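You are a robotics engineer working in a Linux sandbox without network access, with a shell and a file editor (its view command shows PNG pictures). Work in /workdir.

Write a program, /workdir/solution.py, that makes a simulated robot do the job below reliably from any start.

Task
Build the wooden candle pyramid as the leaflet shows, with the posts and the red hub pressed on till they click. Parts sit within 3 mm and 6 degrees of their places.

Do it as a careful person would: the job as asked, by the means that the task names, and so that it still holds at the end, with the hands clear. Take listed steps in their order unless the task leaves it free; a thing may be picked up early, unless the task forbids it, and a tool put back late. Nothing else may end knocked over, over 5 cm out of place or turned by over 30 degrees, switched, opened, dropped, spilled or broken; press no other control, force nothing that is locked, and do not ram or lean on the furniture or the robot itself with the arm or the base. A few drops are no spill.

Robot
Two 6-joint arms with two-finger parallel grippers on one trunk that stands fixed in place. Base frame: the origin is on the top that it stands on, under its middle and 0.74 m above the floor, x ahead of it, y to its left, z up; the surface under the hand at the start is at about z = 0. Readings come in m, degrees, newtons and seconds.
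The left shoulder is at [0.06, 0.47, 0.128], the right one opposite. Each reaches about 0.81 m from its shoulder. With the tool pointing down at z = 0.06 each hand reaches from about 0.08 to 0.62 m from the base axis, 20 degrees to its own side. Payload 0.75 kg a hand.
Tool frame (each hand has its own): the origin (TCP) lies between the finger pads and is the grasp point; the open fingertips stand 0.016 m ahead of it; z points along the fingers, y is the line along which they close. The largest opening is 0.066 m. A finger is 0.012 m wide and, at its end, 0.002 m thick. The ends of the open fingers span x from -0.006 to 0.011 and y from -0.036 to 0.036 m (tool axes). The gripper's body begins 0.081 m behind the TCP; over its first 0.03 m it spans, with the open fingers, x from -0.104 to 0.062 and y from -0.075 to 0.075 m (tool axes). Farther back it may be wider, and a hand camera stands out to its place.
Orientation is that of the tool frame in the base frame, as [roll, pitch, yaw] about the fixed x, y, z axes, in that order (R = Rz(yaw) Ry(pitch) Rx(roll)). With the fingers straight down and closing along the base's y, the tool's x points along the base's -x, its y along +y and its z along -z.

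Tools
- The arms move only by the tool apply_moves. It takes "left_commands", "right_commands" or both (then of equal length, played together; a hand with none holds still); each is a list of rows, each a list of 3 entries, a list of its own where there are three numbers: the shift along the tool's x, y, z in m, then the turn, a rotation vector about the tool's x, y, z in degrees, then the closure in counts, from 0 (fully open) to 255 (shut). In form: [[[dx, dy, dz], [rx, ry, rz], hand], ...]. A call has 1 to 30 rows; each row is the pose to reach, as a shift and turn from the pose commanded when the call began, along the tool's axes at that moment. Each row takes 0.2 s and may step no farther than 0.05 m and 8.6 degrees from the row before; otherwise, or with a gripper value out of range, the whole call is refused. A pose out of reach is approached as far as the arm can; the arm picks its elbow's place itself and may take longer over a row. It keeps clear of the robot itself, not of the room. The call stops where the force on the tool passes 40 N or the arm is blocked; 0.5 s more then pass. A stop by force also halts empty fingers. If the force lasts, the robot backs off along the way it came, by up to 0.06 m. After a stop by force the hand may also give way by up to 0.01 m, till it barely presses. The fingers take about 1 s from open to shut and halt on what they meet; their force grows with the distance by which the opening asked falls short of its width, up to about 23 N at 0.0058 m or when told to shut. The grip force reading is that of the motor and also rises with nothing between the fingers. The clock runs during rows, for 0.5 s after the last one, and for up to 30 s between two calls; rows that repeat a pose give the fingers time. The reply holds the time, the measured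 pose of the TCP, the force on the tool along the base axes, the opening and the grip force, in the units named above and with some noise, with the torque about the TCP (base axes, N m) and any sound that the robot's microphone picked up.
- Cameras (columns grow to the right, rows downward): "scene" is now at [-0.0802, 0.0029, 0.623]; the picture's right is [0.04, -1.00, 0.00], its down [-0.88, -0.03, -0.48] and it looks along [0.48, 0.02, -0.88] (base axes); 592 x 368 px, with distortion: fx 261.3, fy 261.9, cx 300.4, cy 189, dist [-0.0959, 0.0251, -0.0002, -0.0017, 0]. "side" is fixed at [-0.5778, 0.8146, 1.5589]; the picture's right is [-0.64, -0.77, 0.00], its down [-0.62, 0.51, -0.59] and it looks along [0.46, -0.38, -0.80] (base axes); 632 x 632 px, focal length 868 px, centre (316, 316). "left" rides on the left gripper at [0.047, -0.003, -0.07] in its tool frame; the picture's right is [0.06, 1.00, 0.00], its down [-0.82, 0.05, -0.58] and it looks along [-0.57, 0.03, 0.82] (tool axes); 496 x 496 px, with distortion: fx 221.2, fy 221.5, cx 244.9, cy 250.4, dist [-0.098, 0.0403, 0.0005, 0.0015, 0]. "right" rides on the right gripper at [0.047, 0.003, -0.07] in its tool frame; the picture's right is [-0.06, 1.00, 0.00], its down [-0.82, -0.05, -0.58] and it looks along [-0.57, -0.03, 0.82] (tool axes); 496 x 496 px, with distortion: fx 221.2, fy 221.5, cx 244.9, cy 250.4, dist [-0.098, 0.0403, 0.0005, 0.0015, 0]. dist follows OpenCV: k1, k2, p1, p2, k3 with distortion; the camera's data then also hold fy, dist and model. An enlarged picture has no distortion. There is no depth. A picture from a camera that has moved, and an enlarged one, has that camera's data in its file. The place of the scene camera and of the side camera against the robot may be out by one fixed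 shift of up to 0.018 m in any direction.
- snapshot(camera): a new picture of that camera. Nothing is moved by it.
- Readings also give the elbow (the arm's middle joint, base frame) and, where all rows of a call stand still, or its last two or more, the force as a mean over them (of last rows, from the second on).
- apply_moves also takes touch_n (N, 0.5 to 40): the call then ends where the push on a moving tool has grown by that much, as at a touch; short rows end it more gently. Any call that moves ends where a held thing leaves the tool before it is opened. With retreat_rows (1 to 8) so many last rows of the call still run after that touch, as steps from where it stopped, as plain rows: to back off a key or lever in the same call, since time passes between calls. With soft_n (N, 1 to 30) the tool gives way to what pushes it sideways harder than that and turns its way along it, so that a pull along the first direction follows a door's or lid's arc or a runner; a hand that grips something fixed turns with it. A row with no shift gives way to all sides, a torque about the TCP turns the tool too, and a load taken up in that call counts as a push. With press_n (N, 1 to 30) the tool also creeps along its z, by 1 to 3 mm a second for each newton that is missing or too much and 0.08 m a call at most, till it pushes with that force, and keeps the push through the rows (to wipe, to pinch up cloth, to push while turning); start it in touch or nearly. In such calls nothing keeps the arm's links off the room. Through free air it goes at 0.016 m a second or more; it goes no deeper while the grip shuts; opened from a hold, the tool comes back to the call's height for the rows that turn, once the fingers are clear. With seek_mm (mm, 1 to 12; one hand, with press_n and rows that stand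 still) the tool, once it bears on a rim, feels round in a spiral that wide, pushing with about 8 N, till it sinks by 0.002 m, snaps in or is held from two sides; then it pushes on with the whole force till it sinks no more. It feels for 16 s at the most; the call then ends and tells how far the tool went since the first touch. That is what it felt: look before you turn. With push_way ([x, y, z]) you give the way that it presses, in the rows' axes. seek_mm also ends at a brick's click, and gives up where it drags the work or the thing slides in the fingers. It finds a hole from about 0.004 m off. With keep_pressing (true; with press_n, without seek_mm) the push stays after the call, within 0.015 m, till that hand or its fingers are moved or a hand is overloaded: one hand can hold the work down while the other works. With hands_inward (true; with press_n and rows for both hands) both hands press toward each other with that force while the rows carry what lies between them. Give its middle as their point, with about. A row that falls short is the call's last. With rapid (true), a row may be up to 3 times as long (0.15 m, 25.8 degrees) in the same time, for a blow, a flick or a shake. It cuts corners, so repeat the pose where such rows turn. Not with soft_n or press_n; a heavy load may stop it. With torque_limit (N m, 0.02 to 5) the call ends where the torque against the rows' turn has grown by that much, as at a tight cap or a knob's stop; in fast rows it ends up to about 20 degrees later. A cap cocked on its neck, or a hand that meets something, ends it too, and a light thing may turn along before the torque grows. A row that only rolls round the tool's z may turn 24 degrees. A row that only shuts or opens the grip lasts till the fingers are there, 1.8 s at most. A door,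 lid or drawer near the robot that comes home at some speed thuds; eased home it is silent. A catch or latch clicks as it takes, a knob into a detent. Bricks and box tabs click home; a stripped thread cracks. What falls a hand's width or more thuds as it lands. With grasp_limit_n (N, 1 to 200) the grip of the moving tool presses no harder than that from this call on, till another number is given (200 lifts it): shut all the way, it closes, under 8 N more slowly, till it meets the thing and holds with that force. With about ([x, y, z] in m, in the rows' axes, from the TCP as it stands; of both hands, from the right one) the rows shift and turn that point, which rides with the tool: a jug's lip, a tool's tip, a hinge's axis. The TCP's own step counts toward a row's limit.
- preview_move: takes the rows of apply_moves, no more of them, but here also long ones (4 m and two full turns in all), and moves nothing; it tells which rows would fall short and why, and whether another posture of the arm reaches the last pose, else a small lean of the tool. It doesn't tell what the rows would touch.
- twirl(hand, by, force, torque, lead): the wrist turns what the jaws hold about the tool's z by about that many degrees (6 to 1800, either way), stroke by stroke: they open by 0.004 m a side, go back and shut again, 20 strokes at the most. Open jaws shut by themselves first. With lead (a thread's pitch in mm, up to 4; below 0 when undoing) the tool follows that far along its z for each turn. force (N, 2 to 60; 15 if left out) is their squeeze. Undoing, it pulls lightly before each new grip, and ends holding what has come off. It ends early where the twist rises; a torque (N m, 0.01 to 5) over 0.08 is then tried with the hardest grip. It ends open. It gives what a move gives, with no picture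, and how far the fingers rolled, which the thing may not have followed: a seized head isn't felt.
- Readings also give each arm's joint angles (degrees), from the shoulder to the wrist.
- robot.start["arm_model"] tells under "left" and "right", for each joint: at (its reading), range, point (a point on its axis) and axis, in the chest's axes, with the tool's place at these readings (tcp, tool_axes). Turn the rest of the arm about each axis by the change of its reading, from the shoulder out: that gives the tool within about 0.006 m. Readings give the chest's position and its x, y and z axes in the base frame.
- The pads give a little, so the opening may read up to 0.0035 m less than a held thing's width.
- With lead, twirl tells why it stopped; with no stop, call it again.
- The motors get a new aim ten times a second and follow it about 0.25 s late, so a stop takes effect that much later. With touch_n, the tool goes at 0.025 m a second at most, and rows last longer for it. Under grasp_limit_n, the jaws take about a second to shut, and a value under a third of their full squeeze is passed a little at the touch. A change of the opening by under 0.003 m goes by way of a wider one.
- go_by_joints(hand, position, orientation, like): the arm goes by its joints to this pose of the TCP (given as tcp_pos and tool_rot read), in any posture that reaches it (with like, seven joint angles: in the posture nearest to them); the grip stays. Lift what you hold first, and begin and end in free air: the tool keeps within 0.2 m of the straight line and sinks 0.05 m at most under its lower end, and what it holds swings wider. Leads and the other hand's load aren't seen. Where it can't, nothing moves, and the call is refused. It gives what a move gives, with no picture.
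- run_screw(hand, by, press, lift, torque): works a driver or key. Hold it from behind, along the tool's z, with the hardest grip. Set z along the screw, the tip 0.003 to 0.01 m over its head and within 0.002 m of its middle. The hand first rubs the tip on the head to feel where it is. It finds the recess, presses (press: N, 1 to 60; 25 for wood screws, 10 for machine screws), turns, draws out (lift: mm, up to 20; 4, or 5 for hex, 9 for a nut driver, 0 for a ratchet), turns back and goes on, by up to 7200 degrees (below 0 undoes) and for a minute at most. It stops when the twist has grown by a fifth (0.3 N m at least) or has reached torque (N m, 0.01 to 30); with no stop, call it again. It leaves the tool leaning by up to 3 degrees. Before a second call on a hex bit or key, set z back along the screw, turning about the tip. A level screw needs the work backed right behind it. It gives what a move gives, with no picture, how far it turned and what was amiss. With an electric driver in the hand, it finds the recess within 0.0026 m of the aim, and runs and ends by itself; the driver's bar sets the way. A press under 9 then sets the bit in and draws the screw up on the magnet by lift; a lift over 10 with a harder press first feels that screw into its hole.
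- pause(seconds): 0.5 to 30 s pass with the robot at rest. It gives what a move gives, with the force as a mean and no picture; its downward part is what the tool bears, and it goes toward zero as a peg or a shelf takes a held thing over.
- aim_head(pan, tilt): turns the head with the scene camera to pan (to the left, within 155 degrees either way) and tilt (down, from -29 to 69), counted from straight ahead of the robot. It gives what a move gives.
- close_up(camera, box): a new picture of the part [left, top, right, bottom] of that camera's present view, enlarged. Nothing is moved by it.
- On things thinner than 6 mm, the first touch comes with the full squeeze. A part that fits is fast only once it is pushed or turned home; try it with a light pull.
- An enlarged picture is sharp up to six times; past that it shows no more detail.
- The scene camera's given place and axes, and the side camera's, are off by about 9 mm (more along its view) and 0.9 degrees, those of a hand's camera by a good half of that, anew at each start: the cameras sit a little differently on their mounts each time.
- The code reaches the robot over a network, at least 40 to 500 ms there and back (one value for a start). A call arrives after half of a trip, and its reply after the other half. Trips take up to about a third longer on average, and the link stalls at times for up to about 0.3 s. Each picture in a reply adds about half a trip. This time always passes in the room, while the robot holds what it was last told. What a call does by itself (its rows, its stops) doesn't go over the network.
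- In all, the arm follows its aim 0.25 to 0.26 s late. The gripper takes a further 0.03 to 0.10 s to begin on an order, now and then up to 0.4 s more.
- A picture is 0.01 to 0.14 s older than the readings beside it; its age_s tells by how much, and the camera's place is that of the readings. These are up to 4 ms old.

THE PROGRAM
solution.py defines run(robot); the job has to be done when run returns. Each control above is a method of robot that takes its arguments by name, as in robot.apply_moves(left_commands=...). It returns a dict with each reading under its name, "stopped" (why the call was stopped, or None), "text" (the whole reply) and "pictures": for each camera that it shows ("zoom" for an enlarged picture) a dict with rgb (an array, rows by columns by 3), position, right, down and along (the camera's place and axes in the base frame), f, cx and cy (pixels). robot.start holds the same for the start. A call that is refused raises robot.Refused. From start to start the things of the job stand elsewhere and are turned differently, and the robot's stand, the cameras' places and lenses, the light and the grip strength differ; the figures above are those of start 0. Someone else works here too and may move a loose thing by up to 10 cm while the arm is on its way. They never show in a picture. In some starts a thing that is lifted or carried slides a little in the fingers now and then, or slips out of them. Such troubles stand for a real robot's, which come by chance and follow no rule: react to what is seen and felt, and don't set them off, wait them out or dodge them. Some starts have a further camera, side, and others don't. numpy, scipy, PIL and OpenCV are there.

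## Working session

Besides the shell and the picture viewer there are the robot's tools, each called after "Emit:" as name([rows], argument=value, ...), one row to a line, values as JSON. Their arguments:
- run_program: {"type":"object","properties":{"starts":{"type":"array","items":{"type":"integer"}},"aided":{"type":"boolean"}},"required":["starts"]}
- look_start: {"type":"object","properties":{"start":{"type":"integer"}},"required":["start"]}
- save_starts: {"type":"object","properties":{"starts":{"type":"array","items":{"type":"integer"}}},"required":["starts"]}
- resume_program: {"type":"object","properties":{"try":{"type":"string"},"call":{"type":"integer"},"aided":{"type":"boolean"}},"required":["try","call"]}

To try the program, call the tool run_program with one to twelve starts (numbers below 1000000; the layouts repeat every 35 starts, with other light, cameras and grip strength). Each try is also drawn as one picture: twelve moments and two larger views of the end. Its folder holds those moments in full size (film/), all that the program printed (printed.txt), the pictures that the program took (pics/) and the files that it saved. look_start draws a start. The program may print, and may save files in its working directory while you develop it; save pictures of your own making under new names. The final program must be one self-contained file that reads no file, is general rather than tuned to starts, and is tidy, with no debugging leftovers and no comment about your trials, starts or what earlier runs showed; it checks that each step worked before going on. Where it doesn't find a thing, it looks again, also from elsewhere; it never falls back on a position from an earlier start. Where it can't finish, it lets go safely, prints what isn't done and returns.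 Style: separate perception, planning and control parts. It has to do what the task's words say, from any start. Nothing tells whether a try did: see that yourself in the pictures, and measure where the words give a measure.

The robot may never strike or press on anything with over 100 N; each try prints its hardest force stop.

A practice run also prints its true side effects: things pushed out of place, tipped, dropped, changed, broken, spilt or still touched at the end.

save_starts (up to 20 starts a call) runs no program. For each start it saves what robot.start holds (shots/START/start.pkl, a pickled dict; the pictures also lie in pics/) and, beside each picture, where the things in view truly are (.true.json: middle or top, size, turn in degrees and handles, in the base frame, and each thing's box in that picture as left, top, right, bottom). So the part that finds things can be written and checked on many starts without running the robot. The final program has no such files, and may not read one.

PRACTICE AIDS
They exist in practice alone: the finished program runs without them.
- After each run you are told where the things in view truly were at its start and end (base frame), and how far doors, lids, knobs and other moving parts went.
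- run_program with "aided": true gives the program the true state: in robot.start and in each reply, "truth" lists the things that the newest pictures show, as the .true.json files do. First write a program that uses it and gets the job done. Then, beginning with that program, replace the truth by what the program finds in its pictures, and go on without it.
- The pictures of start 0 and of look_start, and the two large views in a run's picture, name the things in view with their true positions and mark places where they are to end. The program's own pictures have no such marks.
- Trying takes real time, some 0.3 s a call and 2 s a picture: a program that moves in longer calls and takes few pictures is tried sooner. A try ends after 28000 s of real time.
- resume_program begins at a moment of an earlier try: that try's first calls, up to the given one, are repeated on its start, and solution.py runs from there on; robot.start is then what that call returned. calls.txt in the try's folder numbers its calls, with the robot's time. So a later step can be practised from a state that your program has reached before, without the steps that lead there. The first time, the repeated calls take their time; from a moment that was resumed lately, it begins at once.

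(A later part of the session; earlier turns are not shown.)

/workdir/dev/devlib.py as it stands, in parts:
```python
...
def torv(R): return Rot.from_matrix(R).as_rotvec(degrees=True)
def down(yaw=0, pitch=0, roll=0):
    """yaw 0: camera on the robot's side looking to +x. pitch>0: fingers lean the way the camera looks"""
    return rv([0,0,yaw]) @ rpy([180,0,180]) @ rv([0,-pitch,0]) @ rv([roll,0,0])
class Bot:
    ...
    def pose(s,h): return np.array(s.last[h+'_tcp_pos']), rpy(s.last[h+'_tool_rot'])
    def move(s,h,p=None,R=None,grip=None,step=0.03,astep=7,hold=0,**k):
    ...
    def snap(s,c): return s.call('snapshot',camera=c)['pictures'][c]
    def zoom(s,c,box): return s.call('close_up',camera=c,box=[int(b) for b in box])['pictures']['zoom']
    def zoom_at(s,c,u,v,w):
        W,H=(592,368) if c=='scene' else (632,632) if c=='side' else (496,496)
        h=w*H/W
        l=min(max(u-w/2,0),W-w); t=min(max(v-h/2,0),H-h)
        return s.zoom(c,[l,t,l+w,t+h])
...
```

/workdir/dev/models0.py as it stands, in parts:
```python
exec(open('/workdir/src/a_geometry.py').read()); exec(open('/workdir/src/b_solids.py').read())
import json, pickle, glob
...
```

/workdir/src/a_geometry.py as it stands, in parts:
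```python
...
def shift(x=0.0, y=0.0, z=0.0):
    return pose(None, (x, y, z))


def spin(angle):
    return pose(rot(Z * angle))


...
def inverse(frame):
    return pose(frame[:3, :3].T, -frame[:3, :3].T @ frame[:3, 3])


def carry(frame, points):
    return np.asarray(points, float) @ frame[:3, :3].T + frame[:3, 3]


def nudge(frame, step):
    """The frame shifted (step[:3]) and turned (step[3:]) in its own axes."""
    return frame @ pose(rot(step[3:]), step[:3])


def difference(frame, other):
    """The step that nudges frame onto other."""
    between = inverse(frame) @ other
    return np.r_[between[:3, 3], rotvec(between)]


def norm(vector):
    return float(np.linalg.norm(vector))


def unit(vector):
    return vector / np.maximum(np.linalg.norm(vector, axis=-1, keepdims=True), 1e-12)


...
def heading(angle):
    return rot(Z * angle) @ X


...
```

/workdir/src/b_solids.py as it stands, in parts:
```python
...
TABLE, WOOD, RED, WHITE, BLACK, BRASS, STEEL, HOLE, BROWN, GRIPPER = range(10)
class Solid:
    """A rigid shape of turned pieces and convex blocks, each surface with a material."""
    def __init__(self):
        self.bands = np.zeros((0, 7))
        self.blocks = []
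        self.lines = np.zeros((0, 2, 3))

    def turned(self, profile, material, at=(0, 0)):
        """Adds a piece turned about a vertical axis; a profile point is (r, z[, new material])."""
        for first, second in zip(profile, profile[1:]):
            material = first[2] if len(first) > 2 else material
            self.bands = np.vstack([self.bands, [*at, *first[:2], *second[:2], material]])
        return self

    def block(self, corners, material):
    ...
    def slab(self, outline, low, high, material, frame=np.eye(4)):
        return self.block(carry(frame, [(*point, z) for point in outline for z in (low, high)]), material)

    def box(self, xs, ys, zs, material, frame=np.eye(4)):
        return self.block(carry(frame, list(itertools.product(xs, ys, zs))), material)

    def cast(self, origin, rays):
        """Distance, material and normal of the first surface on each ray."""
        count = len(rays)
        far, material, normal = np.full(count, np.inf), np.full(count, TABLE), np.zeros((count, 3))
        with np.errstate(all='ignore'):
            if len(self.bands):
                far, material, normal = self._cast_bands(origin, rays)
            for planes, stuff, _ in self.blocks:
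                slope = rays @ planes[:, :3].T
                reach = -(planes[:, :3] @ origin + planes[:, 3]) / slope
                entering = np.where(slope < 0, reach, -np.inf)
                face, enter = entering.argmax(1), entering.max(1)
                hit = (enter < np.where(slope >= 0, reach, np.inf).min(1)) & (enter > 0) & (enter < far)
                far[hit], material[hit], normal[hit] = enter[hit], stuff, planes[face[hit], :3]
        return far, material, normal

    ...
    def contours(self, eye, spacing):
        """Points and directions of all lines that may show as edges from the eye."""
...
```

View /workdir/pics/a.png

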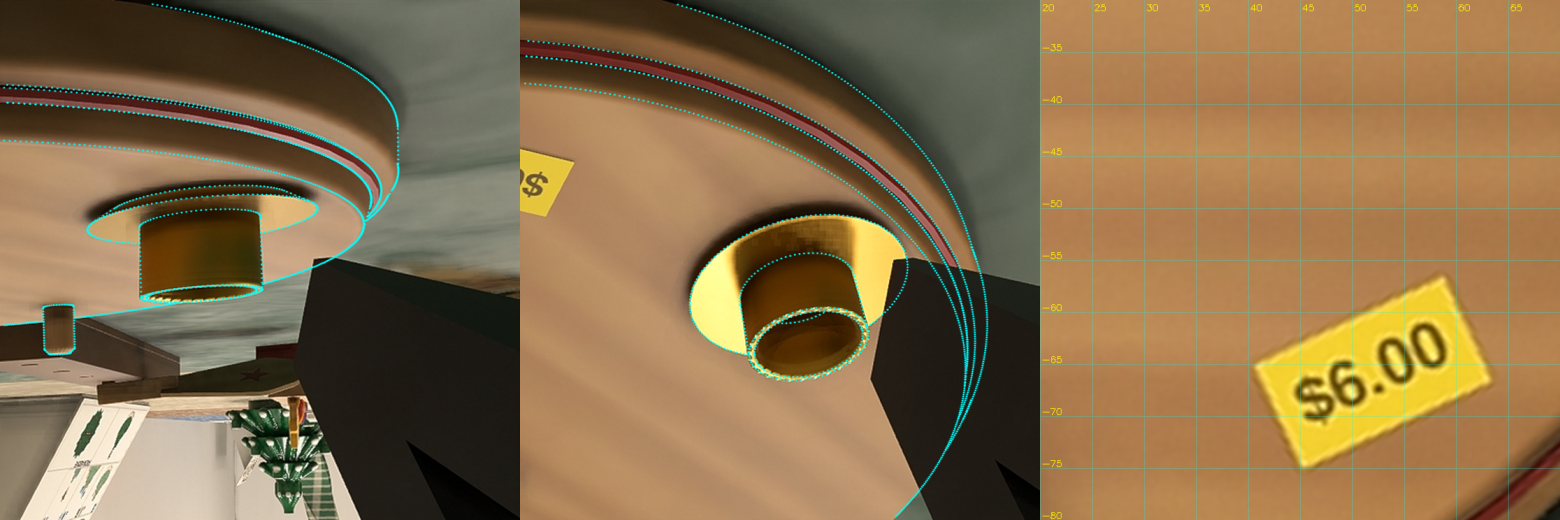

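```bash
cd /workdir; cat > src/c_parts.py <<'EOF'


# ======================================================================================
# The kit. Each part's origin lies in the face on which it rests once it is fitted.
# ======================================================================================

PLATE_TOP, WASHER_TOP, CUP_FLOOR, DISC_TOP, POST_SHOULDER, BAR_TOP, HUB_TOP = 16, 19, 19, 8, 105, 12, 16
POST_SPAN, CUP_SPAN, PEG_RING, SLOT_RING = 74, 82, 34, 21
PEG_BEARINGS = (-90, 30, 150)
BLADE_TWIST = 28.5


def make_base():
    solid = Solid().turned([(103, 0), (104.8, 1.3), (104.8, 8.4), (103.5, 10.2), (101.6, 10.3, RED),
                            (102.15, 11), (100.6, 12.1, WOOD), (100.3, 14.8), (99.2, 16),
                            (13.75, 16, BRASS), (13.75, 19), (2.93, 19), (2.93, 30), (1.95, 31), (0, 31)], WOOD)
    for side in (-1, 1):
        solid.turned([(3.95, 16), (3.95, 27), (2.75, 28.2), (0, 28.2)], WOOD, (side * POST_SPAN, 0))
        solid.turned([(13.2, 16), (16.8, 18.15), (8.9, 18.3), (8.9, 29.2), (0, 29.2)], BRASS, (0, side * CUP_SPAN))
    return solid.box((-10, 10), (-5.5, 5.5), (16, 16.1), BRASS, shift(52.1, -65.9) @ spin(25))


def make_turntable():
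    solid = Solid().turned([(0, 0), (49.4, 0), (50, 0.6), (50, 3.1, RED), (50.3, 4), (50, 4.95, WHITE), (50, 7.1),
                            (49.4, 8), (10.3, 8, WOOD), (10.3, 12), (6, 20.5), (7, 26), (7, 78), (3, 86.1, STEEL),
                            (2.95, 150.6), (1.6, 152), (0, 152)], WHITE)
    for angle in PEG_BEARINGS:
        solid.turned([(2.4, 8), (2.4, 14.8), (1.7, 15.8), (0, 15.8)], BRASS, heading(angle)[:2] * PEG_RING)
    return solid


def make_snowman():
    return Solid().turned([(0, 0), (10.3, 0), (11.5, 2.9), (11.5, 14.5), (10.75, 19), (9.6, 22), (7.1, 24.6, RED),
                           (7.85, 26.2), (6.85, 28.1), (6.2, 28.1, WHITE), (7.85, 31.5), (7.8, 34.5), (7, 37.5),
                           (5.9, 39, BLACK), (9, 39), (9, 40.5), (5.75, 40.5), (6.1, 50), (0, 50)], WHITE)


def make_post():
    return Solid().turned([(0, 0), (11, 0), (11, 14), (6.5, 19), (8.95, 24), (9, 28, RED), (9.75, 29), (9, 30, WOOD),
                           (9.05, 33.5), (6.5, 50), (6.5, 74), (8.95, 82), (8.95, 87, RED), (9.75, 88),
                           (8.95, 89, WOOD), (8.95, 105), (3.95, 105), (3.95, 119.8), (2.85, 121), (0, 121)], WOOD)


def make_candle():
    return Solid().turned([(0, 0), (6.35, 0), (7, 0.9), (7, 47), (2, 55), (0, 55)], RED)


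def make_crossbar():
    solid = Solid().box((-90, 90), (-11, 11), (0, 12), RED)
    for x, radius in ((-POST_SPAN, 4.4), (0, 3.7), (POST_SPAN, 4.4)):
        solid.turned([(radius, 12.02), (0, 12.02)], HOLE, (x, 0))
    return solid


def make_hub():
    solid = Solid().turned([(0, 0), (30, 0), (30, 16), (7.4, 16, BRASS), (7.4, 31.7), (3, 35), (4.5, 39),
                            (1.1, 44), (0, 44)], RED)
    for angle in range(0, 360, 60):
        solid.box((17.55, 24.45), (-2.45, 2.45), (15.95, 16.02), HOLE, spin(angle))
    return solid


def make_vane():
    solid = Solid().box((-5.9, 36), (-4.3, 4.3), (0, 10.2), WOOD).box((-3.1, 3.1), (-2.1, 2.1), (-12, 0), WOOD)
    blade = shift(z=5) @ pose(rot(X * BLADE_TWIST))
    edge = [(28.2, 9), (78, 20.5), (83, 19.8), (95, 13), (96.7, 9.7)]
    solid.slab(edge + [(x, -y) for x, y in edge], -1.2, 1.2, WOOD, blade)
    middle = np.array([74.5, 0])
    for angle in range(0, 360, 72):
        rim = [middle + heading(angle + turn)[:2] * r for turn, r in ((-36, 3.85), (0, 9.3), (36, 3.85))]
        solid.slab([middle] + rim, 1.2, 1.25, RED, blade)
    return solid


def make_fingers(gap):
    """The two fingers in the tool's frame."""
    solid = Solid()
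    tip = [(x, y, 16) for x in (-3, 7) for y in (0, 1.7)]
    root = [(-19.6, 4.6, -30), (-19.6, 22.4, -30), (16, 5.5, -30), (16, 22.4, -30)]
    knuckle = list(itertools.product((-29, 21), (5, 42), (-31, -81)))
    for side in (-1, 1):
        for corners in (tip + root, knuckle):
            solid.block((np.array(corners) + Y * gap / 2) * (1, side, 1), GRIPPER)
    return solid
EOF
cat > src/d_vision.py <<'EOF'


# ======================================================================================
# Perception: pictures, and fitting a solid's outline to them
# ======================================================================================

def ramp(value, width):
    return 0.5 + 0.5 * np.tanh(value / (2 * width))


class Palette:
    """One camera's colour cast, taken from the green of the table."""

    def __init__(self, rgb):
        self.cast = np.array([-0.17, -0.2], np.float32)
        for _ in range(3):
            red, blue, light = self.tones(rgb[::3, ::3])
            green = (red < 0.09) & (np.abs(blue) < 0.14) & (light > 3.8)
            if green.mean() > 0.03:
                self.cast += [np.median(red[green]), np.median(blue[green])]

    def tones(self, rgb):
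        logs = np.log(rgb.astype(np.float32) + 6)
        return logs[..., 0] - logs[..., 1] - self.cast[0], logs[..., 2] - logs[..., 1] - self.cast[1], logs.max(-1)

    def likeness(self, rgb):
        """For each material, how much each pixel looks like it (0 to 1)."""
        red, blue, light = self.tones(cv2.GaussianBlur(rgb, (0, 0), 0.6))
        glare = ramp(light - 5.5, 0.02)
        grey = ramp(red - 0.1, 0.02) * ramp(0.38 - red, 0.03) * ramp(blue + 0.07, 0.03)
        dark = ramp(4.1 - light, 0.1)
        looks = np.empty((10,) + red.shape, np.float32)
        looks[TABLE] = ramp(0.12 - red, 0.02) * ramp(blue + 0.25, 0.04) * (1 - glare)
        looks[WOOD] = (ramp(red - 0.23 + 0.15 * glare, 0.03) * ramp(0.72 - red, 0.04)
                       * ramp(0.02 - blue, 0.03) * ramp(blue + 0.62, 0.05))
        looks[RED] = ramp(red - 0.63, 0.05) * ramp(blue + 0.25, 0.05)
        looks[WHITE] = np.maximum(grey, glare * ramp(blue + 0.07, 0.03)) * ramp(light - 4.2, 0.1)
        looks[BLACK] = looks[GRIPPER] = ramp(4.35 - light, 0.1) * ramp(0.5 - red, 0.05) * ramp(red - 0.07, 0.03)
        looks[BRASS] = ramp(red - 0.05, 0.05) * ramp(-0.5 - blue + 0.3 * glare, 0.06)
        looks[STEEL] = ramp(red - 0.04, 0.03) * ramp(0.4 - red, 0.03) * ramp(blue + 0.15, 0.04)
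        looks[HOLE] = np.maximum(dark, 0.4 * looks[RED])
        looks[BROWN] = ramp(red - 0.36, 0.03) * ramp(0.72 - red, 0.04) * ramp(blue + 0.16, 0.03)
        return looks


class View:
    """An undistorted picture. Points are given in the camera's frame."""

    def __init__(self, picture, palette):
        self.focal, self.centre = picture['f'], np.array([picture['cx'], picture['cy']])
        self.rgb = picture['rgb']
        if 'dist' in picture:
            lens = np.array([[self.focal, 0, self.centre[0]], [0, picture['fy'], self.centre[1]], [0, 0, 1]])
            plain = np.array([[self.focal, 0, self.centre[0]], [0, self.focal, self.centre[1]], [0, 0, 1]])
            self.rgb = cv2.undistort(self.rgb, lens, np.array(picture['dist']), None, plain)
        self.size = np.array(self.rgb.shape[1::-1])
        self.colour = cv2.cvtColor(self.rgb.astype(np.float32) / 255, cv2.COLOR_RGB2Lab)
        self.looks = palette.likeness(self.rgb)

    def project(self, points):
        return points[..., :2] / np.maximum(points[..., 2:], 1e-3) * self.focal + self.centre

    def rays(self, pixels):
        return unit(np.c_[(pixels - self.centre) / self.focal, np.ones(len(pixels))])

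    def holds(self, pixels, margin=3):
        return ((pixels >= margin) & (pixels < self.size - 1 - margin)).all(-1)

    def like(self, material, pixels):
        column, row = np.moveaxis(np.clip(np.rint(pixels), 0, self.size - 1).astype(int), -1, 0)
        return self.looks[material, row, column]


def cast_all(bodies, rays):
    """Distance, material, normal and index of the first of the (solid, frame) pairs on each ray."""
    count = len(rays)
    far, material, normal, which = np.full(count, np.inf), np.full(count, TABLE), np.zeros((count, 3)), np.full(count, -1)
    for index, (solid, frame) in enumerate(bodies):
        middle, radius = solid.bounds()
        middle = carry(frame, middle)
        near = np.flatnonzero(middle @ middle - np.maximum(rays @ middle, 0) ** 2 < radius ** 2)
        if len(near):
            reach, stuff, facing = solid.cast(inverse(frame)[:3, 3], rays[near] @ frame[:3, :3])
            first = reach < far[near]
            near = near[first]
            far[near], material[near], normal[near], which[near] = reach[first], stuff[first], facing[first], index
    return far, material, normal, which


class Outline:
    """Points on the visible edges of a solid in one view, with the material on either side."""

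    def __init__(self, view, solid, frame, others=(), count=260):
        self.view = view
        eye = inverse(frame)[:3, 3]
        scale = norm(carry(frame, solid.bounds()[0])) / view.focal
        points, tangents = solid.contours(eye, max(2.5 * scale, solid.bounds()[1] / 45))
        keep = view.holds(view.project(carry(frame, points)))
        points, tangents = points[keep], tangents[keep]
        keep = solid.cast(eye, unit(points - eye))[0] > np.linalg.norm(points - eye, axis=1) - 0.6
        points, tangents = points[keep], tangents[keep]
        seen = carry(frame, points)
        pixels = view.project(seen)
        along = unit(view.project(carry(frame, points + 0.1 * tangents)) - pixels)
        normals = np.c_[-along[:, 1], along[:, 0]]
        bodies = [(solid, frame), *others]
        back, front = (cast_all(bodies, view.rays(pixels + side * normals)) for side in (-0.8, 0.8))
        distance = np.linalg.norm(seen, axis=1)
        hidden = np.zeros(len(points), bool)
        for side in (-3, 3) if len(others) else ():
            far, material = cast_all(others, view.rays(pixels + side * normals))[:2]
            hidden |= (far < distance - 1.5) | ((material == GRIPPER) & (far < distance + 12))
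        with np.errstate(invalid='ignore'):
            step = np.abs(back[0] - front[0]) > 5
        shows = (back[1] != front[1]) | step | ((back[2] * front[2]).sum(1) < 0.45)
        keep = np.flatnonzero(shows & ~hidden & ((back[3] == 0) | (front[3] == 0)))
        keep = keep[np.linspace(0, len(keep) - 1, min(count, len(keep))).astype(int)]
        self.points, self.pixels, self.normals = points[keep], pixels[keep], normals[keep]
        self.sides = np.c_[back[1][keep], front[1][keep]]
        self.own = np.c_[back[3][keep] == 0, front[3][keep] == 0]
        self.plain = self.sides[:, 0] == self.sides[:, 1]
        self.frame, self.scale = frame, scale

    def search(self, reach, choices=4):
        """Finds the likeliest picture edges across each point."""
        view, steps = self.view, np.arange(-reach - 3, reach + 4)
        line = self.pixels[:, None] + self.normals[:, None] * steps[:, None]
        along = np.c_[self.normals[:, 1], -self.normals[:, 0]][:, None]
        colour = sum(cv2.remap(view.colour, (line + along * aside).astype(np.float32), None, cv2.INTER_LINEAR,
                               borderMode=cv2.BORDER_REPLICATE) for aside in (-1.5, 0, 1.5)) / 3
        slope = np.linalg.norm((colour[:, 2:] - colour[:, :-2]) * (0.6, 1, 1), axis=2)
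        before, peak, after = slope[:, 1:-3], slope[:, 2:-2], slope[:, 3:-1]
        offset = steps[3:-3] + np.clip(0.5 * (before - after) / np.minimum(before - 2 * peak + after, -1e-6), -0.5, 0.5)
        score = ((peak >= before) & (peak > after) & (peak > 1.2)) * peak / (peak + 4)
        length = 2 * reach + 1
        for side, starts in enumerate(((0, 1, 2), (4, 5, 6))):
            mine, theirs = (view.like(self.sides[:, k, None], line) for k in (side, 1 - side))
            near = np.max([mine[:, k:k + length] for k in starts], axis=0)
            alien = 1 - np.min([theirs[:, k:k + length] for k in starts], axis=0)
            score = score * np.where(self.own[:, side, None], 0.1 + 0.9 * near, 0.15 + 0.85 * np.maximum(near, 0.6 * alien))
        lighter = colour[:, 5:-1, 0] - colour[:, 1:-5, 0]
        gloomy = np.isin(self.sides, (HOLE, BLACK, GRIPPER)).astype(int)
        score = score * np.where(lighter * (gloomy[:, :1] - gloomy[:, 1:]) < 0, 0.2, 1)
        score = score * np.where(self.plain, 0.5, 1)[:, None]
        best = np.argsort(-score / (1 + (offset / reach) ** 2), axis=1)[:, :choices]
        self.offsets, self.scores = np.take_along_axis(offset, best, 1), np.take_along_axis(score, best, 1)
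        return self

    def misses(self, frame, blur):
        """Each point's distance from its best edge, that edge's score, and how a step moves the point."""
        seen = carry(frame, self.points)
        gaps = self.offsets - ((self.view.project(seen) - self.pixels) * self.normals).sum(1)[:, None]
        best = (self.scores / (1 + (gaps / blur) ** 2)).argmax(1)[:, None]
        gain = self.view.focal / seen[:, 2:]
        push = (gain * np.c_[self.normals, -(self.normals * seen[:, :2]).sum(1) / seen[:, 2]]) @ frame[:3, :3]
        return (np.take_along_axis(gaps, best, 1)[:, 0], np.take_along_axis(self.scores, best, 1)[:, 0],
                np.c_[push, np.radians(np.cross(self.points, push))])

    def scan(self, offsets, width):
        """How well the colours on both sides of the outline agree with each shift (camera frame)."""
        use = np.flatnonzero(~self.plain)
        use = use[::max(1, len(use) // 70)]
        if len(use) < 6:
            return np.zeros(len(offsets))
        pixels = self.view.project(carry(self.frame, self.points[use]) + offsets[:, None])
        agree = 1
        for side, sign in enumerate((-1, 1)):
            probe = pixels + sign * width * self.normals[use]
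            mine, theirs = (self.view.like(self.sides[use, k], probe) for k in (side, 1 - side))
            agree = agree * np.where(self.own[use, side], mine, np.maximum(mine, 0.6 * (1 - theirs)))
        return (agree * self.view.holds(pixels)).mean(1)


class Fit:
    """A solid's frame in the camera, refined on its edges from a start and a Gaussian prior."""

    ROUNDS = ((12, (8, 5, 3)), (6, (3, 2, 1.5)), (3, (1.2, 0.9, 0.9)))

    def __init__(self, views, solid, prior, spread, others=(), start=None, rounds=ROUNDS):
        self.frame = prior if start is None else start
        self.support, self.count, self.information = 0.0, 0, np.zeros((6, 6))
        stiffness = np.linalg.inv(spread)
        for reach, blurs in rounds:
            outlines = [Outline(view, solid, self.frame, others) for view in views]
            self.outlines = outlines = [line.search(reach) for line in outlines if len(line.points) >= 8]
            if not outlines:
                self.support = 0.0
                return
            for blur in blurs:
                gap, score, slopes = map(np.concatenate, zip(*(line.misses(self.frame, blur) for line in outlines)))
                weight = score / (1 + (gap / blur) ** 2) ** 2 / blur ** 2
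                self.information = slopes.T @ (slopes * weight[:, None])
                pull = slopes.T @ (weight * gap) + stiffness @ difference(self.frame, prior)
                self.frame = nudge(self.frame, np.linalg.solve(self.information + stiffness, pull))
        worth = np.where(np.concatenate([line.plain for line in outlines]), 0.3, 1)
        found = np.minimum(score / worth.clip(0.5) / 0.35, 1) / (1 + (gap / 1.3) ** 4)
        self.support, self.count = float(found @ worth / worth.sum()), float(worth.sum())
        step = difference(prior, self.frame)
        self.surprise = float(np.sqrt(step @ stiffness @ step))
EOF
python3 - <<'EOF'
import re
s=open('/workdir/src/b_solids.py').read()
s=s.replace("""        self.lines = np.zeros((0, 2, 3))
""","""        self.lines = np.zeros((0, 2, 3))
        self._bounds = None
""")
s=s.replace("""    def cast(self, origin, rays):""","""    def corners(self):
        \"\"\"Points whose hull holds the solid.\"\"\"
        ring = np.array([heading(angle) for angle in range(0, 360, 30)])
        rings = [ring * r + (x, y, z) for x, y, r0, z0, r1, z1, _ in self.bands for r, z in ((r0, z0), (r1, z1))]
        return np.vstack(rings + [corners for _, _, corners in self.blocks])

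    def bounds(self):
        \"\"\"Middle and radius of a ball that holds the solid.\"\"\"
        if self._bounds is None:
            points = self.corners()
            middle = (points.min(0) + points.max(0)) / 2
            self._bounds = middle, np.linalg.norm(points - middle, axis=1).max() + 1
        return self._bounds

    def cast(self, origin, rays):""")
open('/workdir/src/b_solids.py','w').write(s)
EOF
cat > solution.py <<'EOF'
import sys; sys.path.insert(0,'/workdir/dev')
from devlib import *
def run(robot):
    b=Bot(robot); keep=[]; rng=np.random.default_rng(1)
    base=np.array([t for t in robot.start['truth'] if t['name']=='pyramid base'][0]['centre'])
    for h,s in (('left',1),('right',-1)):
        p=b.cmd[h][0].copy(); p[2]=0.24; b.move(h,p); b.move(h,[0.25,0.42*s,0.24],down())
    for h,s in (('left',1),('right',-1)):
        a0=np.degrees(np.arctan2(base[1]-0.47*s,base[0]-0.06))
        for g in (170,0):
            b.move(h,grip=g,hold=6); keep.append(('f',h,b.zoom(h,[135,140,355,360]),dict(b.last,pictures=0)))
        for i in range(22):
            yaw=a0+rng.uniform(-70,70); pitch=rng.uniform(0,45); R=down(yaw,pitch,rng.uniform(-10,10))
            d=rng.uniform(0.07,0.17); z=rng.uniform(0.17,0.24) if i%3==0 else rng.uniform(0.14,0.17)
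            el=np.radians(55-pitch+rng.uniform(8,22)); d=(z+0.06)/np.tan(el)-0.047*np.cos(np.radians(pitch))-0.07*np.sin(np.radians(pitch))
            p=base+[-d*np.cos(np.radians(yaw)),-d*np.sin(np.radians(yaw)),0]; p[2]=z
            if np.hypot(p[0],p[1])<0.2 or p[0]>0.45: continue
            p0,R0=b.cmd[h]
            if 'every row' not in robot.preview_move(**{h+'_commands':[[list(R0.T@(p-p0)),list(torv(R0.T@R)),0]]})['text']: continue
            b.move(h,p,R,hold=1)
            def shot(tag):
                c=b.snap(h); u,v=project(c,base)[0]
                keep.append((tag,h,b.zoom_at(h,u,v,min(496,0.3/np.linalg.norm(base-c['position'])*221)),dict(b.last,pictures=0),b.cmd[h]))
            shot('b')
            if i%4==1:
                for d in ([0.01,0,0],[0,0.01,0],[-0.01,0,0],[0,-0.01,0],[0,0,0.01],[0,0,-0.01]):
                    b.move(h,b.cmd[h][0]+d); shot('s')
        p=b.cmd[h][0].copy(); p[2]=0.24; b.move(h,p); b.move(h,[0.25,0.42*s,0.24],down())
    pickle.dump((keep,robot.start),open('keep.pkl','wb'))
EOF
```

```text
(no output)
```

Emit:
run_program(starts=[0,5,8], aided=true)

```text
start 0: the program ran to its end; ended at 222 s after 250 calls; force stops 0; side effects: none; picture: runs/008_start0/film.png
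truly, at the start (base frame, m): pyramid base middle [0.394, -0.011, 0.016], turned -68.0 degrees; turntable middle [0.498, -0.279, 0.076], turned -177.0 degrees; wooden snowman middle [0.282, -0.396, 0.025], turned 106.0 degrees; wooden snowman middle [0.134, 0.05, 0.025], turned 170.0 degrees; wooden snowman middle [0.241, -0.255, 0.025], turned -145.0 degrees; small red candle middle [0.472, -0.178, 0.028], turned -52.0 degrees; small red candle middle [0.179, 0.044, 0.028], turned -81.0 degrees; red crossbar middle [0.255, 0.41, 0.006], turned -165.0 degrees; wooden vane middle [0.266, 0.544, 0.006], turned -34.0 degrees; wooden vane middle [0.145, 0.254, 0.006], turned 170.0 degrees; wooden vane middle [0.369, 0.343, 0.02], turned -180.0 degrees; wooden vane middle [0.266, 0.196, 0.006], turned 114.0 degrees; wooden vane middle [0.503, 0.31, 0.006], turned -126.0 degrees; wooden vane middle [0.494, 0.209, 0.006], turned 152.0 degrees; turned post middle [0.231, -0.109, 0.061], turned -92.0 degrees; turned post middle [0.508, -0.381, 0.061], turned -85.0 degrees
truly, at the end (base frame, m): pyramid base middle [0.394, -0.011, 0.016], turned -68.0 degrees; turntable middle [0.498, -0.279, 0.076], turned -177.0 degrees; wooden snowman middle [0.282, -0.396, 0.025], turned 106.0 degrees; wooden snowman middle [0.134, 0.05, 0.025], turned 170.0 degrees; wooden snowman middle [0.241, -0.255, 0.025], turned -145.0 degrees; small red candle middle [0.472, -0.178, 0.028], turned -52.0 degrees; small red candle middle [0.179, 0.044, 0.028], turned -81.0 degrees; red crossbar middle [0.255, 0.41, 0.006], turned -165.0 degrees; wooden vane middle [0.266, 0.544, 0.006], turned -34.0 degrees; wooden vane middle [0.145, 0.254, 0.006], turned 170.0 degrees; wooden vane middle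 [0.369, 0.343, 0.02], turned -180.0 degrees; wooden vane middle [0.266, 0.196, 0.006], turned 114.0 degrees; wooden vane middle [0.503, 0.31, 0.006], turned -126.0 degrees; wooden vane middle [0.494, 0.209, 0.006], turned 152.0 degrees; turned post middle [0.231, -0.109, 0.061], turned -92.0 degrees; turned post middle [0.508, -0.381, 0.061], turned -85.0 degrees
STOPPED stopped in row 7 (right hand): the arm was blocked (upper arm on something outside); the commanded pose is now the measured one

start 5: the program ran to its end; ended at 173 s after 283 calls; force stops 0; side effects: none; picture: runs/008_start5/film.png
truly, at the start (base frame, m): pyramid base middle [0.34, 0.023, 0.016], turned -90.0 degrees; turntable middle [0.392, -0.172, 0.076], turned 84.0 degrees; wooden snowman middle [0.172, -0.112, 0.025], turned 2.0 degrees; wooden snowman middle [0.253, -0.277, 0.025], turned 160.0 degrees; wooden snowman middle [0.211, -0.425, 0.025], turned -96.0 degrees; small red candle middle [0.183, -0.042, 0.028], turned -98.0 degrees; small red candle middle [0.225, -0.143, 0.028], turned -108.0 degrees; red crossbar middle [0.276, 0.27, 0.006], turned -94.0 degrees; wooden vane middle [0.205, 0.455, 0.006], turned -142.0 degrees; wooden vane middle [0.148, 0.305, 0.006], turned -159.0 degrees; wooden vane middle [0.503, 0.492, 0.006], turned 71.0 degrees; wooden vane middle [0.11, 0.117, 0.006], turned 159.0 degrees; wooden vane middle [0.483, 0.283, 0.006], turned 47.0 degrees; wooden vane middle [0.364, 0.215, 0.02], turned -174.0 degrees; turned post middle [0.315, -0.257, 0.061], turned -66.0 degrees; turned post middle [0.415, -0.409, 0.061], turned -64.0 degrees
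truly, at the end (base frame, m): pyramid base middle [0.34, 0.023, 0.016], turned -90.0 degrees; turntable middle [0.392, -0.172, 0.076], turned 84.0 degrees; wooden snowman middle [0.172, -0.112, 0.025], turned 2.0 degrees; wooden snowman middle [0.253, -0.277, 0.025], turned 160.0 degrees; wooden snowman middle [0.211, -0.425, 0.025], turned -96.0 degrees; small red candle middle [0.183, -0.042, 0.028], turned -98.0 degrees; small red candle middle [0.225, -0.143, 0.028], turned -108.0 degrees; red crossbar middle [0.276, 0.27, 0.006], turned -94.0 degrees; wooden vane middle [0.205, 0.455, 0.006], turned -142.0 degrees; wooden vane middle [0.148, 0.305, 0.006], turned -159.0 degrees; wooden vane middle [0.503, 0.492, 0.006], turned 71.0 degrees; wooden vane middle [0.11, 0.117, 0.006], turned 159.0 degrees; wooden vane middle [0.483, 0.283, 0.006], turned 47.0 degrees; wooden vane middle [0.364, 0.215, 0.02], turned -174.0 degrees; turned post middle [0.315, -0.257, 0.061], turned -66.0 degrees; turned post middle [0.415, -0.409, 0.061], turned -64.0 degrees
STOPPED stopped in row 7 (right hand): the arm was blocked (upper arm on something outside); the commanded pose is now the measured one
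STOPPED stopped in row 3 (right hand): the arm was blocked (upper arm on something outside); the commanded pose is now the measured one

start 8: the program ran to its end; ended at 169 s after 283 calls; force stops 0; side effects: none; picture: runs/008_start8/film.png
truly, at the start (base frame, m): pyramid base middle [0.34, 0.023, 0.016], turned -90.0 degrees; turntable middle [0.288, -0.478, 0.076], turned 134.0 degrees; wooden snowman middle [0.513, 0.108, 0.025], turned 139.0 degrees; wooden snowman middle [0.232, -0.275, 0.025], turned 164.0 degrees; wooden snowman middle [0.265, -0.149, 0.025], turned -12.0 degrees; small red candle middle [0.415, -0.176, 0.028], turned 99.0 degrees; small red candle middle [0.484, 0.019, 0.028], turned 2.0 degrees; red crossbar middle [0.07, 0.129, 0.006], turned 87.0 degrees; wooden vane middle [0.369, 0.443, 0.02], turned -180.0 degrees; wooden vane middle [0.369, 0.393, 0.02], turned -180.0 degrees; wooden vane middle [0.207, 0.535, 0.006], turned 98.0 degrees; wooden vane middle [0.474, 0.324, 0.006], turned 49.0 degrees; wooden vane middle [0.486, 0.198, 0.006], turned -88.0 degrees; wooden vane middle [0.258, 0.235, 0.006], turned -72.0 degrees; turned post middle [0.367, -0.195, 0.061], turned -116.0 degrees; turned post middle [0.478, -0.355, 0.061], turned -89.0 degrees
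truly, at the end (base frame, m): pyramid base middle [0.34, 0.023, 0.016], turned -90.0 degrees; turntable middle [0.288, -0.478, 0.076], turned 134.0 degrees; wooden snowman middle [0.513, 0.108, 0.025], turned 139.0 degrees; wooden snowman middle [0.232, -0.275, 0.025], turned 164.0 degrees; wooden snowman middle [0.265, -0.149, 0.025], turned -12.0 degrees; small red candle middle [0.415, -0.176, 0.028], turned 99.0 degrees; small red candle middle [0.484, 0.019, 0.028], turned 2.0 degrees; red crossbar middle [0.07, 0.129, 0.006], turned 87.0 degrees; wooden vane middle [0.369, 0.443, 0.02], turned -180.0 degrees; wooden vane middle [0.369, 0.393, 0.02], turned -180.0 degrees; wooden vane middle [0.207, 0.535, 0.006], turned 98.0 degrees; wooden vane middle [0.474, 0.324, 0.006], turned 49.0 degrees; wooden vane middle [0.486, 0.198, 0.006], turned -88.0 degrees; wooden vane middle [0.258, 0.235, 0.006], turned -72.0 degrees; turned post middle [0.367, -0.195, 0.061], turned -116.0 degrees; turned post middle [0.478, -0.355, 0.061], turned -89.0 degrees
STOPPED stopped in row 7 (right hand): the arm was blocked (upper arm on something outside); the commanded pose is now the measured one
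STOPPED stopped in row 2 (right hand): the arm was blocked (upper arm on something outside); the commanded pose is now the measured one
```

```bash
cd /workdir; ls; wc -l src/*.py dev/*.py; ls runs
```

```text
dev
pics
runs
shots
solution.py
src
start0
  111 src/a_geometry.py
  119 src/b_solids.py
   84 src/c_parts.py
  199 src/d_vision.py
    8 dev/colors0.py
   57 dev/devlib.py
  114 dev/models0.py
   11 dev/mont.py
   15 dev/t1.py
   15 dev/t10.py
    5 dev/t2.py
   50 dev/t3.py
   55 dev/t4.py
   14 dev/t5.py
   33 dev/t6.py
    8 dev/t7.py
   56 dev/t8.py
   17 dev/t9.py
  971 total
001_start0
003_start0
004_start0
005_start0
006_start0
007_start0
008_start0
008_start5
008_start8
```

```bash
cd /workdir; cat src/a_geometry.py src/b_solids.py
```

```text
"""Builds the wooden candle pyramid. Lengths are in mm and angles in degrees throughout."""
import itertools

import cv2
import numpy as np
from scipy import ndimage
from scipy.spatial import ConvexHull
from scipy.spatial.transform import Rotation

# ======================================================================================
# Geometry
# ======================================================================================

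X, Y, Z = np.eye(3)


def rot(vector):
    """Rotation matrix of a rotation vector."""
    return cv2.Rodrigues(np.radians(np.asarray(vector, float)))[0]


def rotvec(matrix):
    return Rotation.from_matrix(matrix[:3, :3]).as_rotvec(degrees=True)


def pose(turn=None, place=(0, 0, 0)):
    result = np.eye(4)
    if turn is not None:
        result[:3, :3] = turn
    result[:3, 3] = place
    return result


def shift(x=0.0, y=0.0, z=0.0):
    return pose(None, (x, y, z))


def spin(angle):
    return pose(rot(Z * angle))


def moved(frame, by):
    return pose(frame[:3, :3], frame[:3, 3] + by)


def inverse(frame):
    return pose(frame[:3, :3].T, -frame[:3, :3].T @ frame[:3, 3])


def carry(frame, points):
    return np.asarray(points, float) @ frame[:3, :3].T + frame[:3, 3]


def nudge(frame, step):
    """The frame shifted (step[:3]) and turned (step[3:]) in its own axes."""
    return frame @ pose(rot(step[3:]), step[:3])


def difference(frame, other):
    """The step that nudges frame onto other."""
    between = inverse(frame) @ other
    return np.r_[between[:3, 3], rotvec(between)]


def norm(vector):
    return float(np.linalg.norm(vector))


def unit(vector):
    return vector / np.maximum(np.linalg.norm(vector, axis=-1, keepdims=True), 1e-12)


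def wrap(angle, period=360.0):
    return (angle + period / 2) % period - period / 2


def bearing(vector):
    return float(np.degrees(np.arctan2(vector[1], vector[0])))


def heading(angle):
    return rot(Z * angle) @ X


def angle_between(first, second):
    return float(np.degrees(np.arccos(np.clip(unit(first) @ unit(second), -1, 1))))


def turn_between(first, second):
    """The shortest rotation that takes one direction to another."""
    return rot(unit(np.cross(first, second)) * angle_between(first, second))


def tilt_of(frame):
    return angle_between(frame[:3, 2], Z)


def yaw_of(frame):
    return bearing(turn_between(frame[:3, 2], Z) @ frame[:3, 0])


def skew(vector):
    return np.array([[0, -vector[2], vector[1]], [vector[2], 0, -vector[0]], [-vector[1], vector[0], 0]])


def adjoint(frame):
    """Maps a step in this frame's axes to the same motion as a step of its parent."""
    result = np.zeros((6, 6))
    result[:3, :3] = result[3:, 3:] = frame[:3, :3]
    result[:3, 3:] = np.radians(skew(frame[:3, 3]) @ frame[:3, :3])
    return result


# ======================================================================================
# Solids: what a thing looks like from a given place
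# ======================================================================================

TABLE, WOOD, RED, WHITE, BLACK, BRASS, STEEL, HOLE, BROWN, GRIPPER = range(10)


class Solid:
    """A rigid shape of turned pieces and convex blocks, each surface with a material."""

    def __init__(self):
        self.bands = np.zeros((0, 7))
        self.blocks = []
        self.lines = np.zeros((0, 2, 3))
        self._bounds = None

    def turned(self, profile, material, at=(0, 0)):
        """Adds a piece turned about a vertical axis; a profile point is (r, z[, new material])."""
        for first, second in zip(profile, profile[1:]):
            material = first[2] if len(first) > 2 else material
            self.bands = np.vstack([self.bands, [*at, *first[:2], *second[:2], material]])
        return self

    def block(self, corners, material):
        corners = np.asarray(corners, float)
        hull = ConvexHull(corners)
        self.blocks.append((np.unique(hull.equations.round(5), axis=0), material, corners))
        for face, others in enumerate(hull.neighbors):
            for k, other in enumerate(others):
                if other > face and hull.equations[face, :3] @ hull.equations[other, :3] < 0.9995:
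                    self.lines = np.vstack([self.lines, [corners[np.delete(hull.simplices[face], k)]]])
        return self

    def slab(self, outline, low, high, material, frame=np.eye(4)):
        return self.block(carry(frame, [(*point, z) for point in outline for z in (low, high)]), material)

    def box(self, xs, ys, zs, material, frame=np.eye(4)):
        return self.block(carry(frame, list(itertools.product(xs, ys, zs))), material)

    def corners(self):
        """Points whose hull holds the solid."""
        ring = np.array([heading(angle) for angle in range(0, 360, 30)])
        rings = [ring * r + (x, y, z) for x, y, r0, z0, r1, z1, _ in self.bands for r, z in ((r0, z0), (r1, z1))]
        return np.vstack(rings + [corners for _, _, corners in self.blocks])

    def bounds(self):
        """Middle and radius of a ball that holds the solid."""
        if self._bounds is None:
            points = self.corners()
            middle = (points.min(0) + points.max(0)) / 2
            self._bounds = middle, np.linalg.norm(points - middle, axis=1).max() + 1
        return self._bounds

    def cast(self, origin, rays):
        """Distance, material and normal of the first surface on each ray."""
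        count = len(rays)
        far, material, normal = np.full(count, np.inf), np.full(count, TABLE), np.zeros((count, 3))
        with np.errstate(all='ignore'):
            if len(self.bands):
                far, material, normal = self._cast_bands(origin, rays)
            for planes, stuff, _ in self.blocks:
                slope = rays @ planes[:, :3].T
                reach = -(planes[:, :3] @ origin + planes[:, 3]) / slope
                entering = np.where(slope < 0, reach, -np.inf)
                face, enter = entering.argmax(1), entering.max(1)
                hit = (enter < np.where(slope >= 0, reach, np.inf).min(1)) & (enter > 0) & (enter < far)
                far[hit], material[hit], normal[hit] = enter[hit], stuff, planes[face[hit], :3]
        return far, material, normal

    def _cast_bands(self, origin, rays):
        x, y, r0, z0, r1, z1, stuff = self.bands.T
        flat = np.abs(z1 - z0) < 1e-6
        ox, oy, oz = origin[0] - x, origin[1] - y, origin[2] - z0
        dx, dy, dz = rays[:, :1], rays[:, 1:2], rays[:, 2:]
        taper = np.where(flat, 0, (r1 - r0) / (z1 - z0))
        radius = r0 + taper * oz
        a = dx * dx + dy * dy - (taper * dz) ** 2
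        b = ox * dx + oy * dy - radius * taper * dz
        root = np.sqrt(b * b - a * (ox * ox + oy * oy - radius ** 2))
        level = -oz / dz
        off = np.hypot(ox + level * dx, oy + level * dy)
        best = np.where(flat & (level > 0) & ((off - r0) * (off - r1) <= 0), level, np.inf)
        for reach in ((-b - root) / a, (-b + root) / a):
            height = oz + reach * dz
            hit = ~flat & (reach > 0) & (height * (height - z1 + z0) <= 0) & (reach < best)
            best = np.where(hit, reach, best)
        band = best.argmin(1)
        far = best[np.arange(len(rays)), band]
        spot = origin + rays * np.where(np.isfinite(far), far, 0)[:, None]
        outward = unit(spot[:, :2] - self.bands[band, :2])
        normal = unit(np.c_[outward * (z1 - z0)[band, None], (r0 - r1)[band]])
        return far, np.where(np.isfinite(far), stuff[band], TABLE).astype(int), normal

    def contours(self, eye, spacing):
        """Points and directions of all lines that may show as edges from the eye."""
        points, tangents, lines, rings = [], [], list(self.lines), set()
        for x, y, r0, z0, r1, z1, _ in self.bands:
            rings.update([(x, y, r0, z0), (x, y, r1, z1)])
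            away = np.hypot(eye[0] - x, eye[1] - y)
            if abs(z1 - z0) > 1e-6:
                cosine = (r0 + (r1 - r0) * (eye[2] - z0) / (z1 - z0)) / max(away, 1e-6)
                for side in (-1, 1) if abs(cosine) < 1 else ():
                    angle = np.arctan2(eye[1] - y, eye[0] - x) + side * np.arccos(cosine)
                    c, s = np.cos(angle), np.sin(angle)
                    lines.append(np.array([[x + r0 * c, y + r0 * s, z0], [x + r1 * c, y + r1 * s, z1]]))
        for x, y, r, z in rings:
            if r > 0:
                angle = np.linspace(0, 2 * np.pi, max(8, int(2 * np.pi * r / spacing)), endpoint=False)
                c, s = np.cos(angle), np.sin(angle)
                points.append(np.c_[x + r * c, y + r * s, np.full_like(c, z)])
                tangents.append(np.c_[-s, c, 0 * c])
        for start, end in lines:
            count = int(norm(end - start) / spacing + 0.6)
            if count:
                points.append(start + np.outer((np.arange(count) + 0.5) / count, end - start))
                tangents.append(np.tile(unit(end - start), (count, 1)))
        return np.vstack(points), np.vstack(tangents)
```

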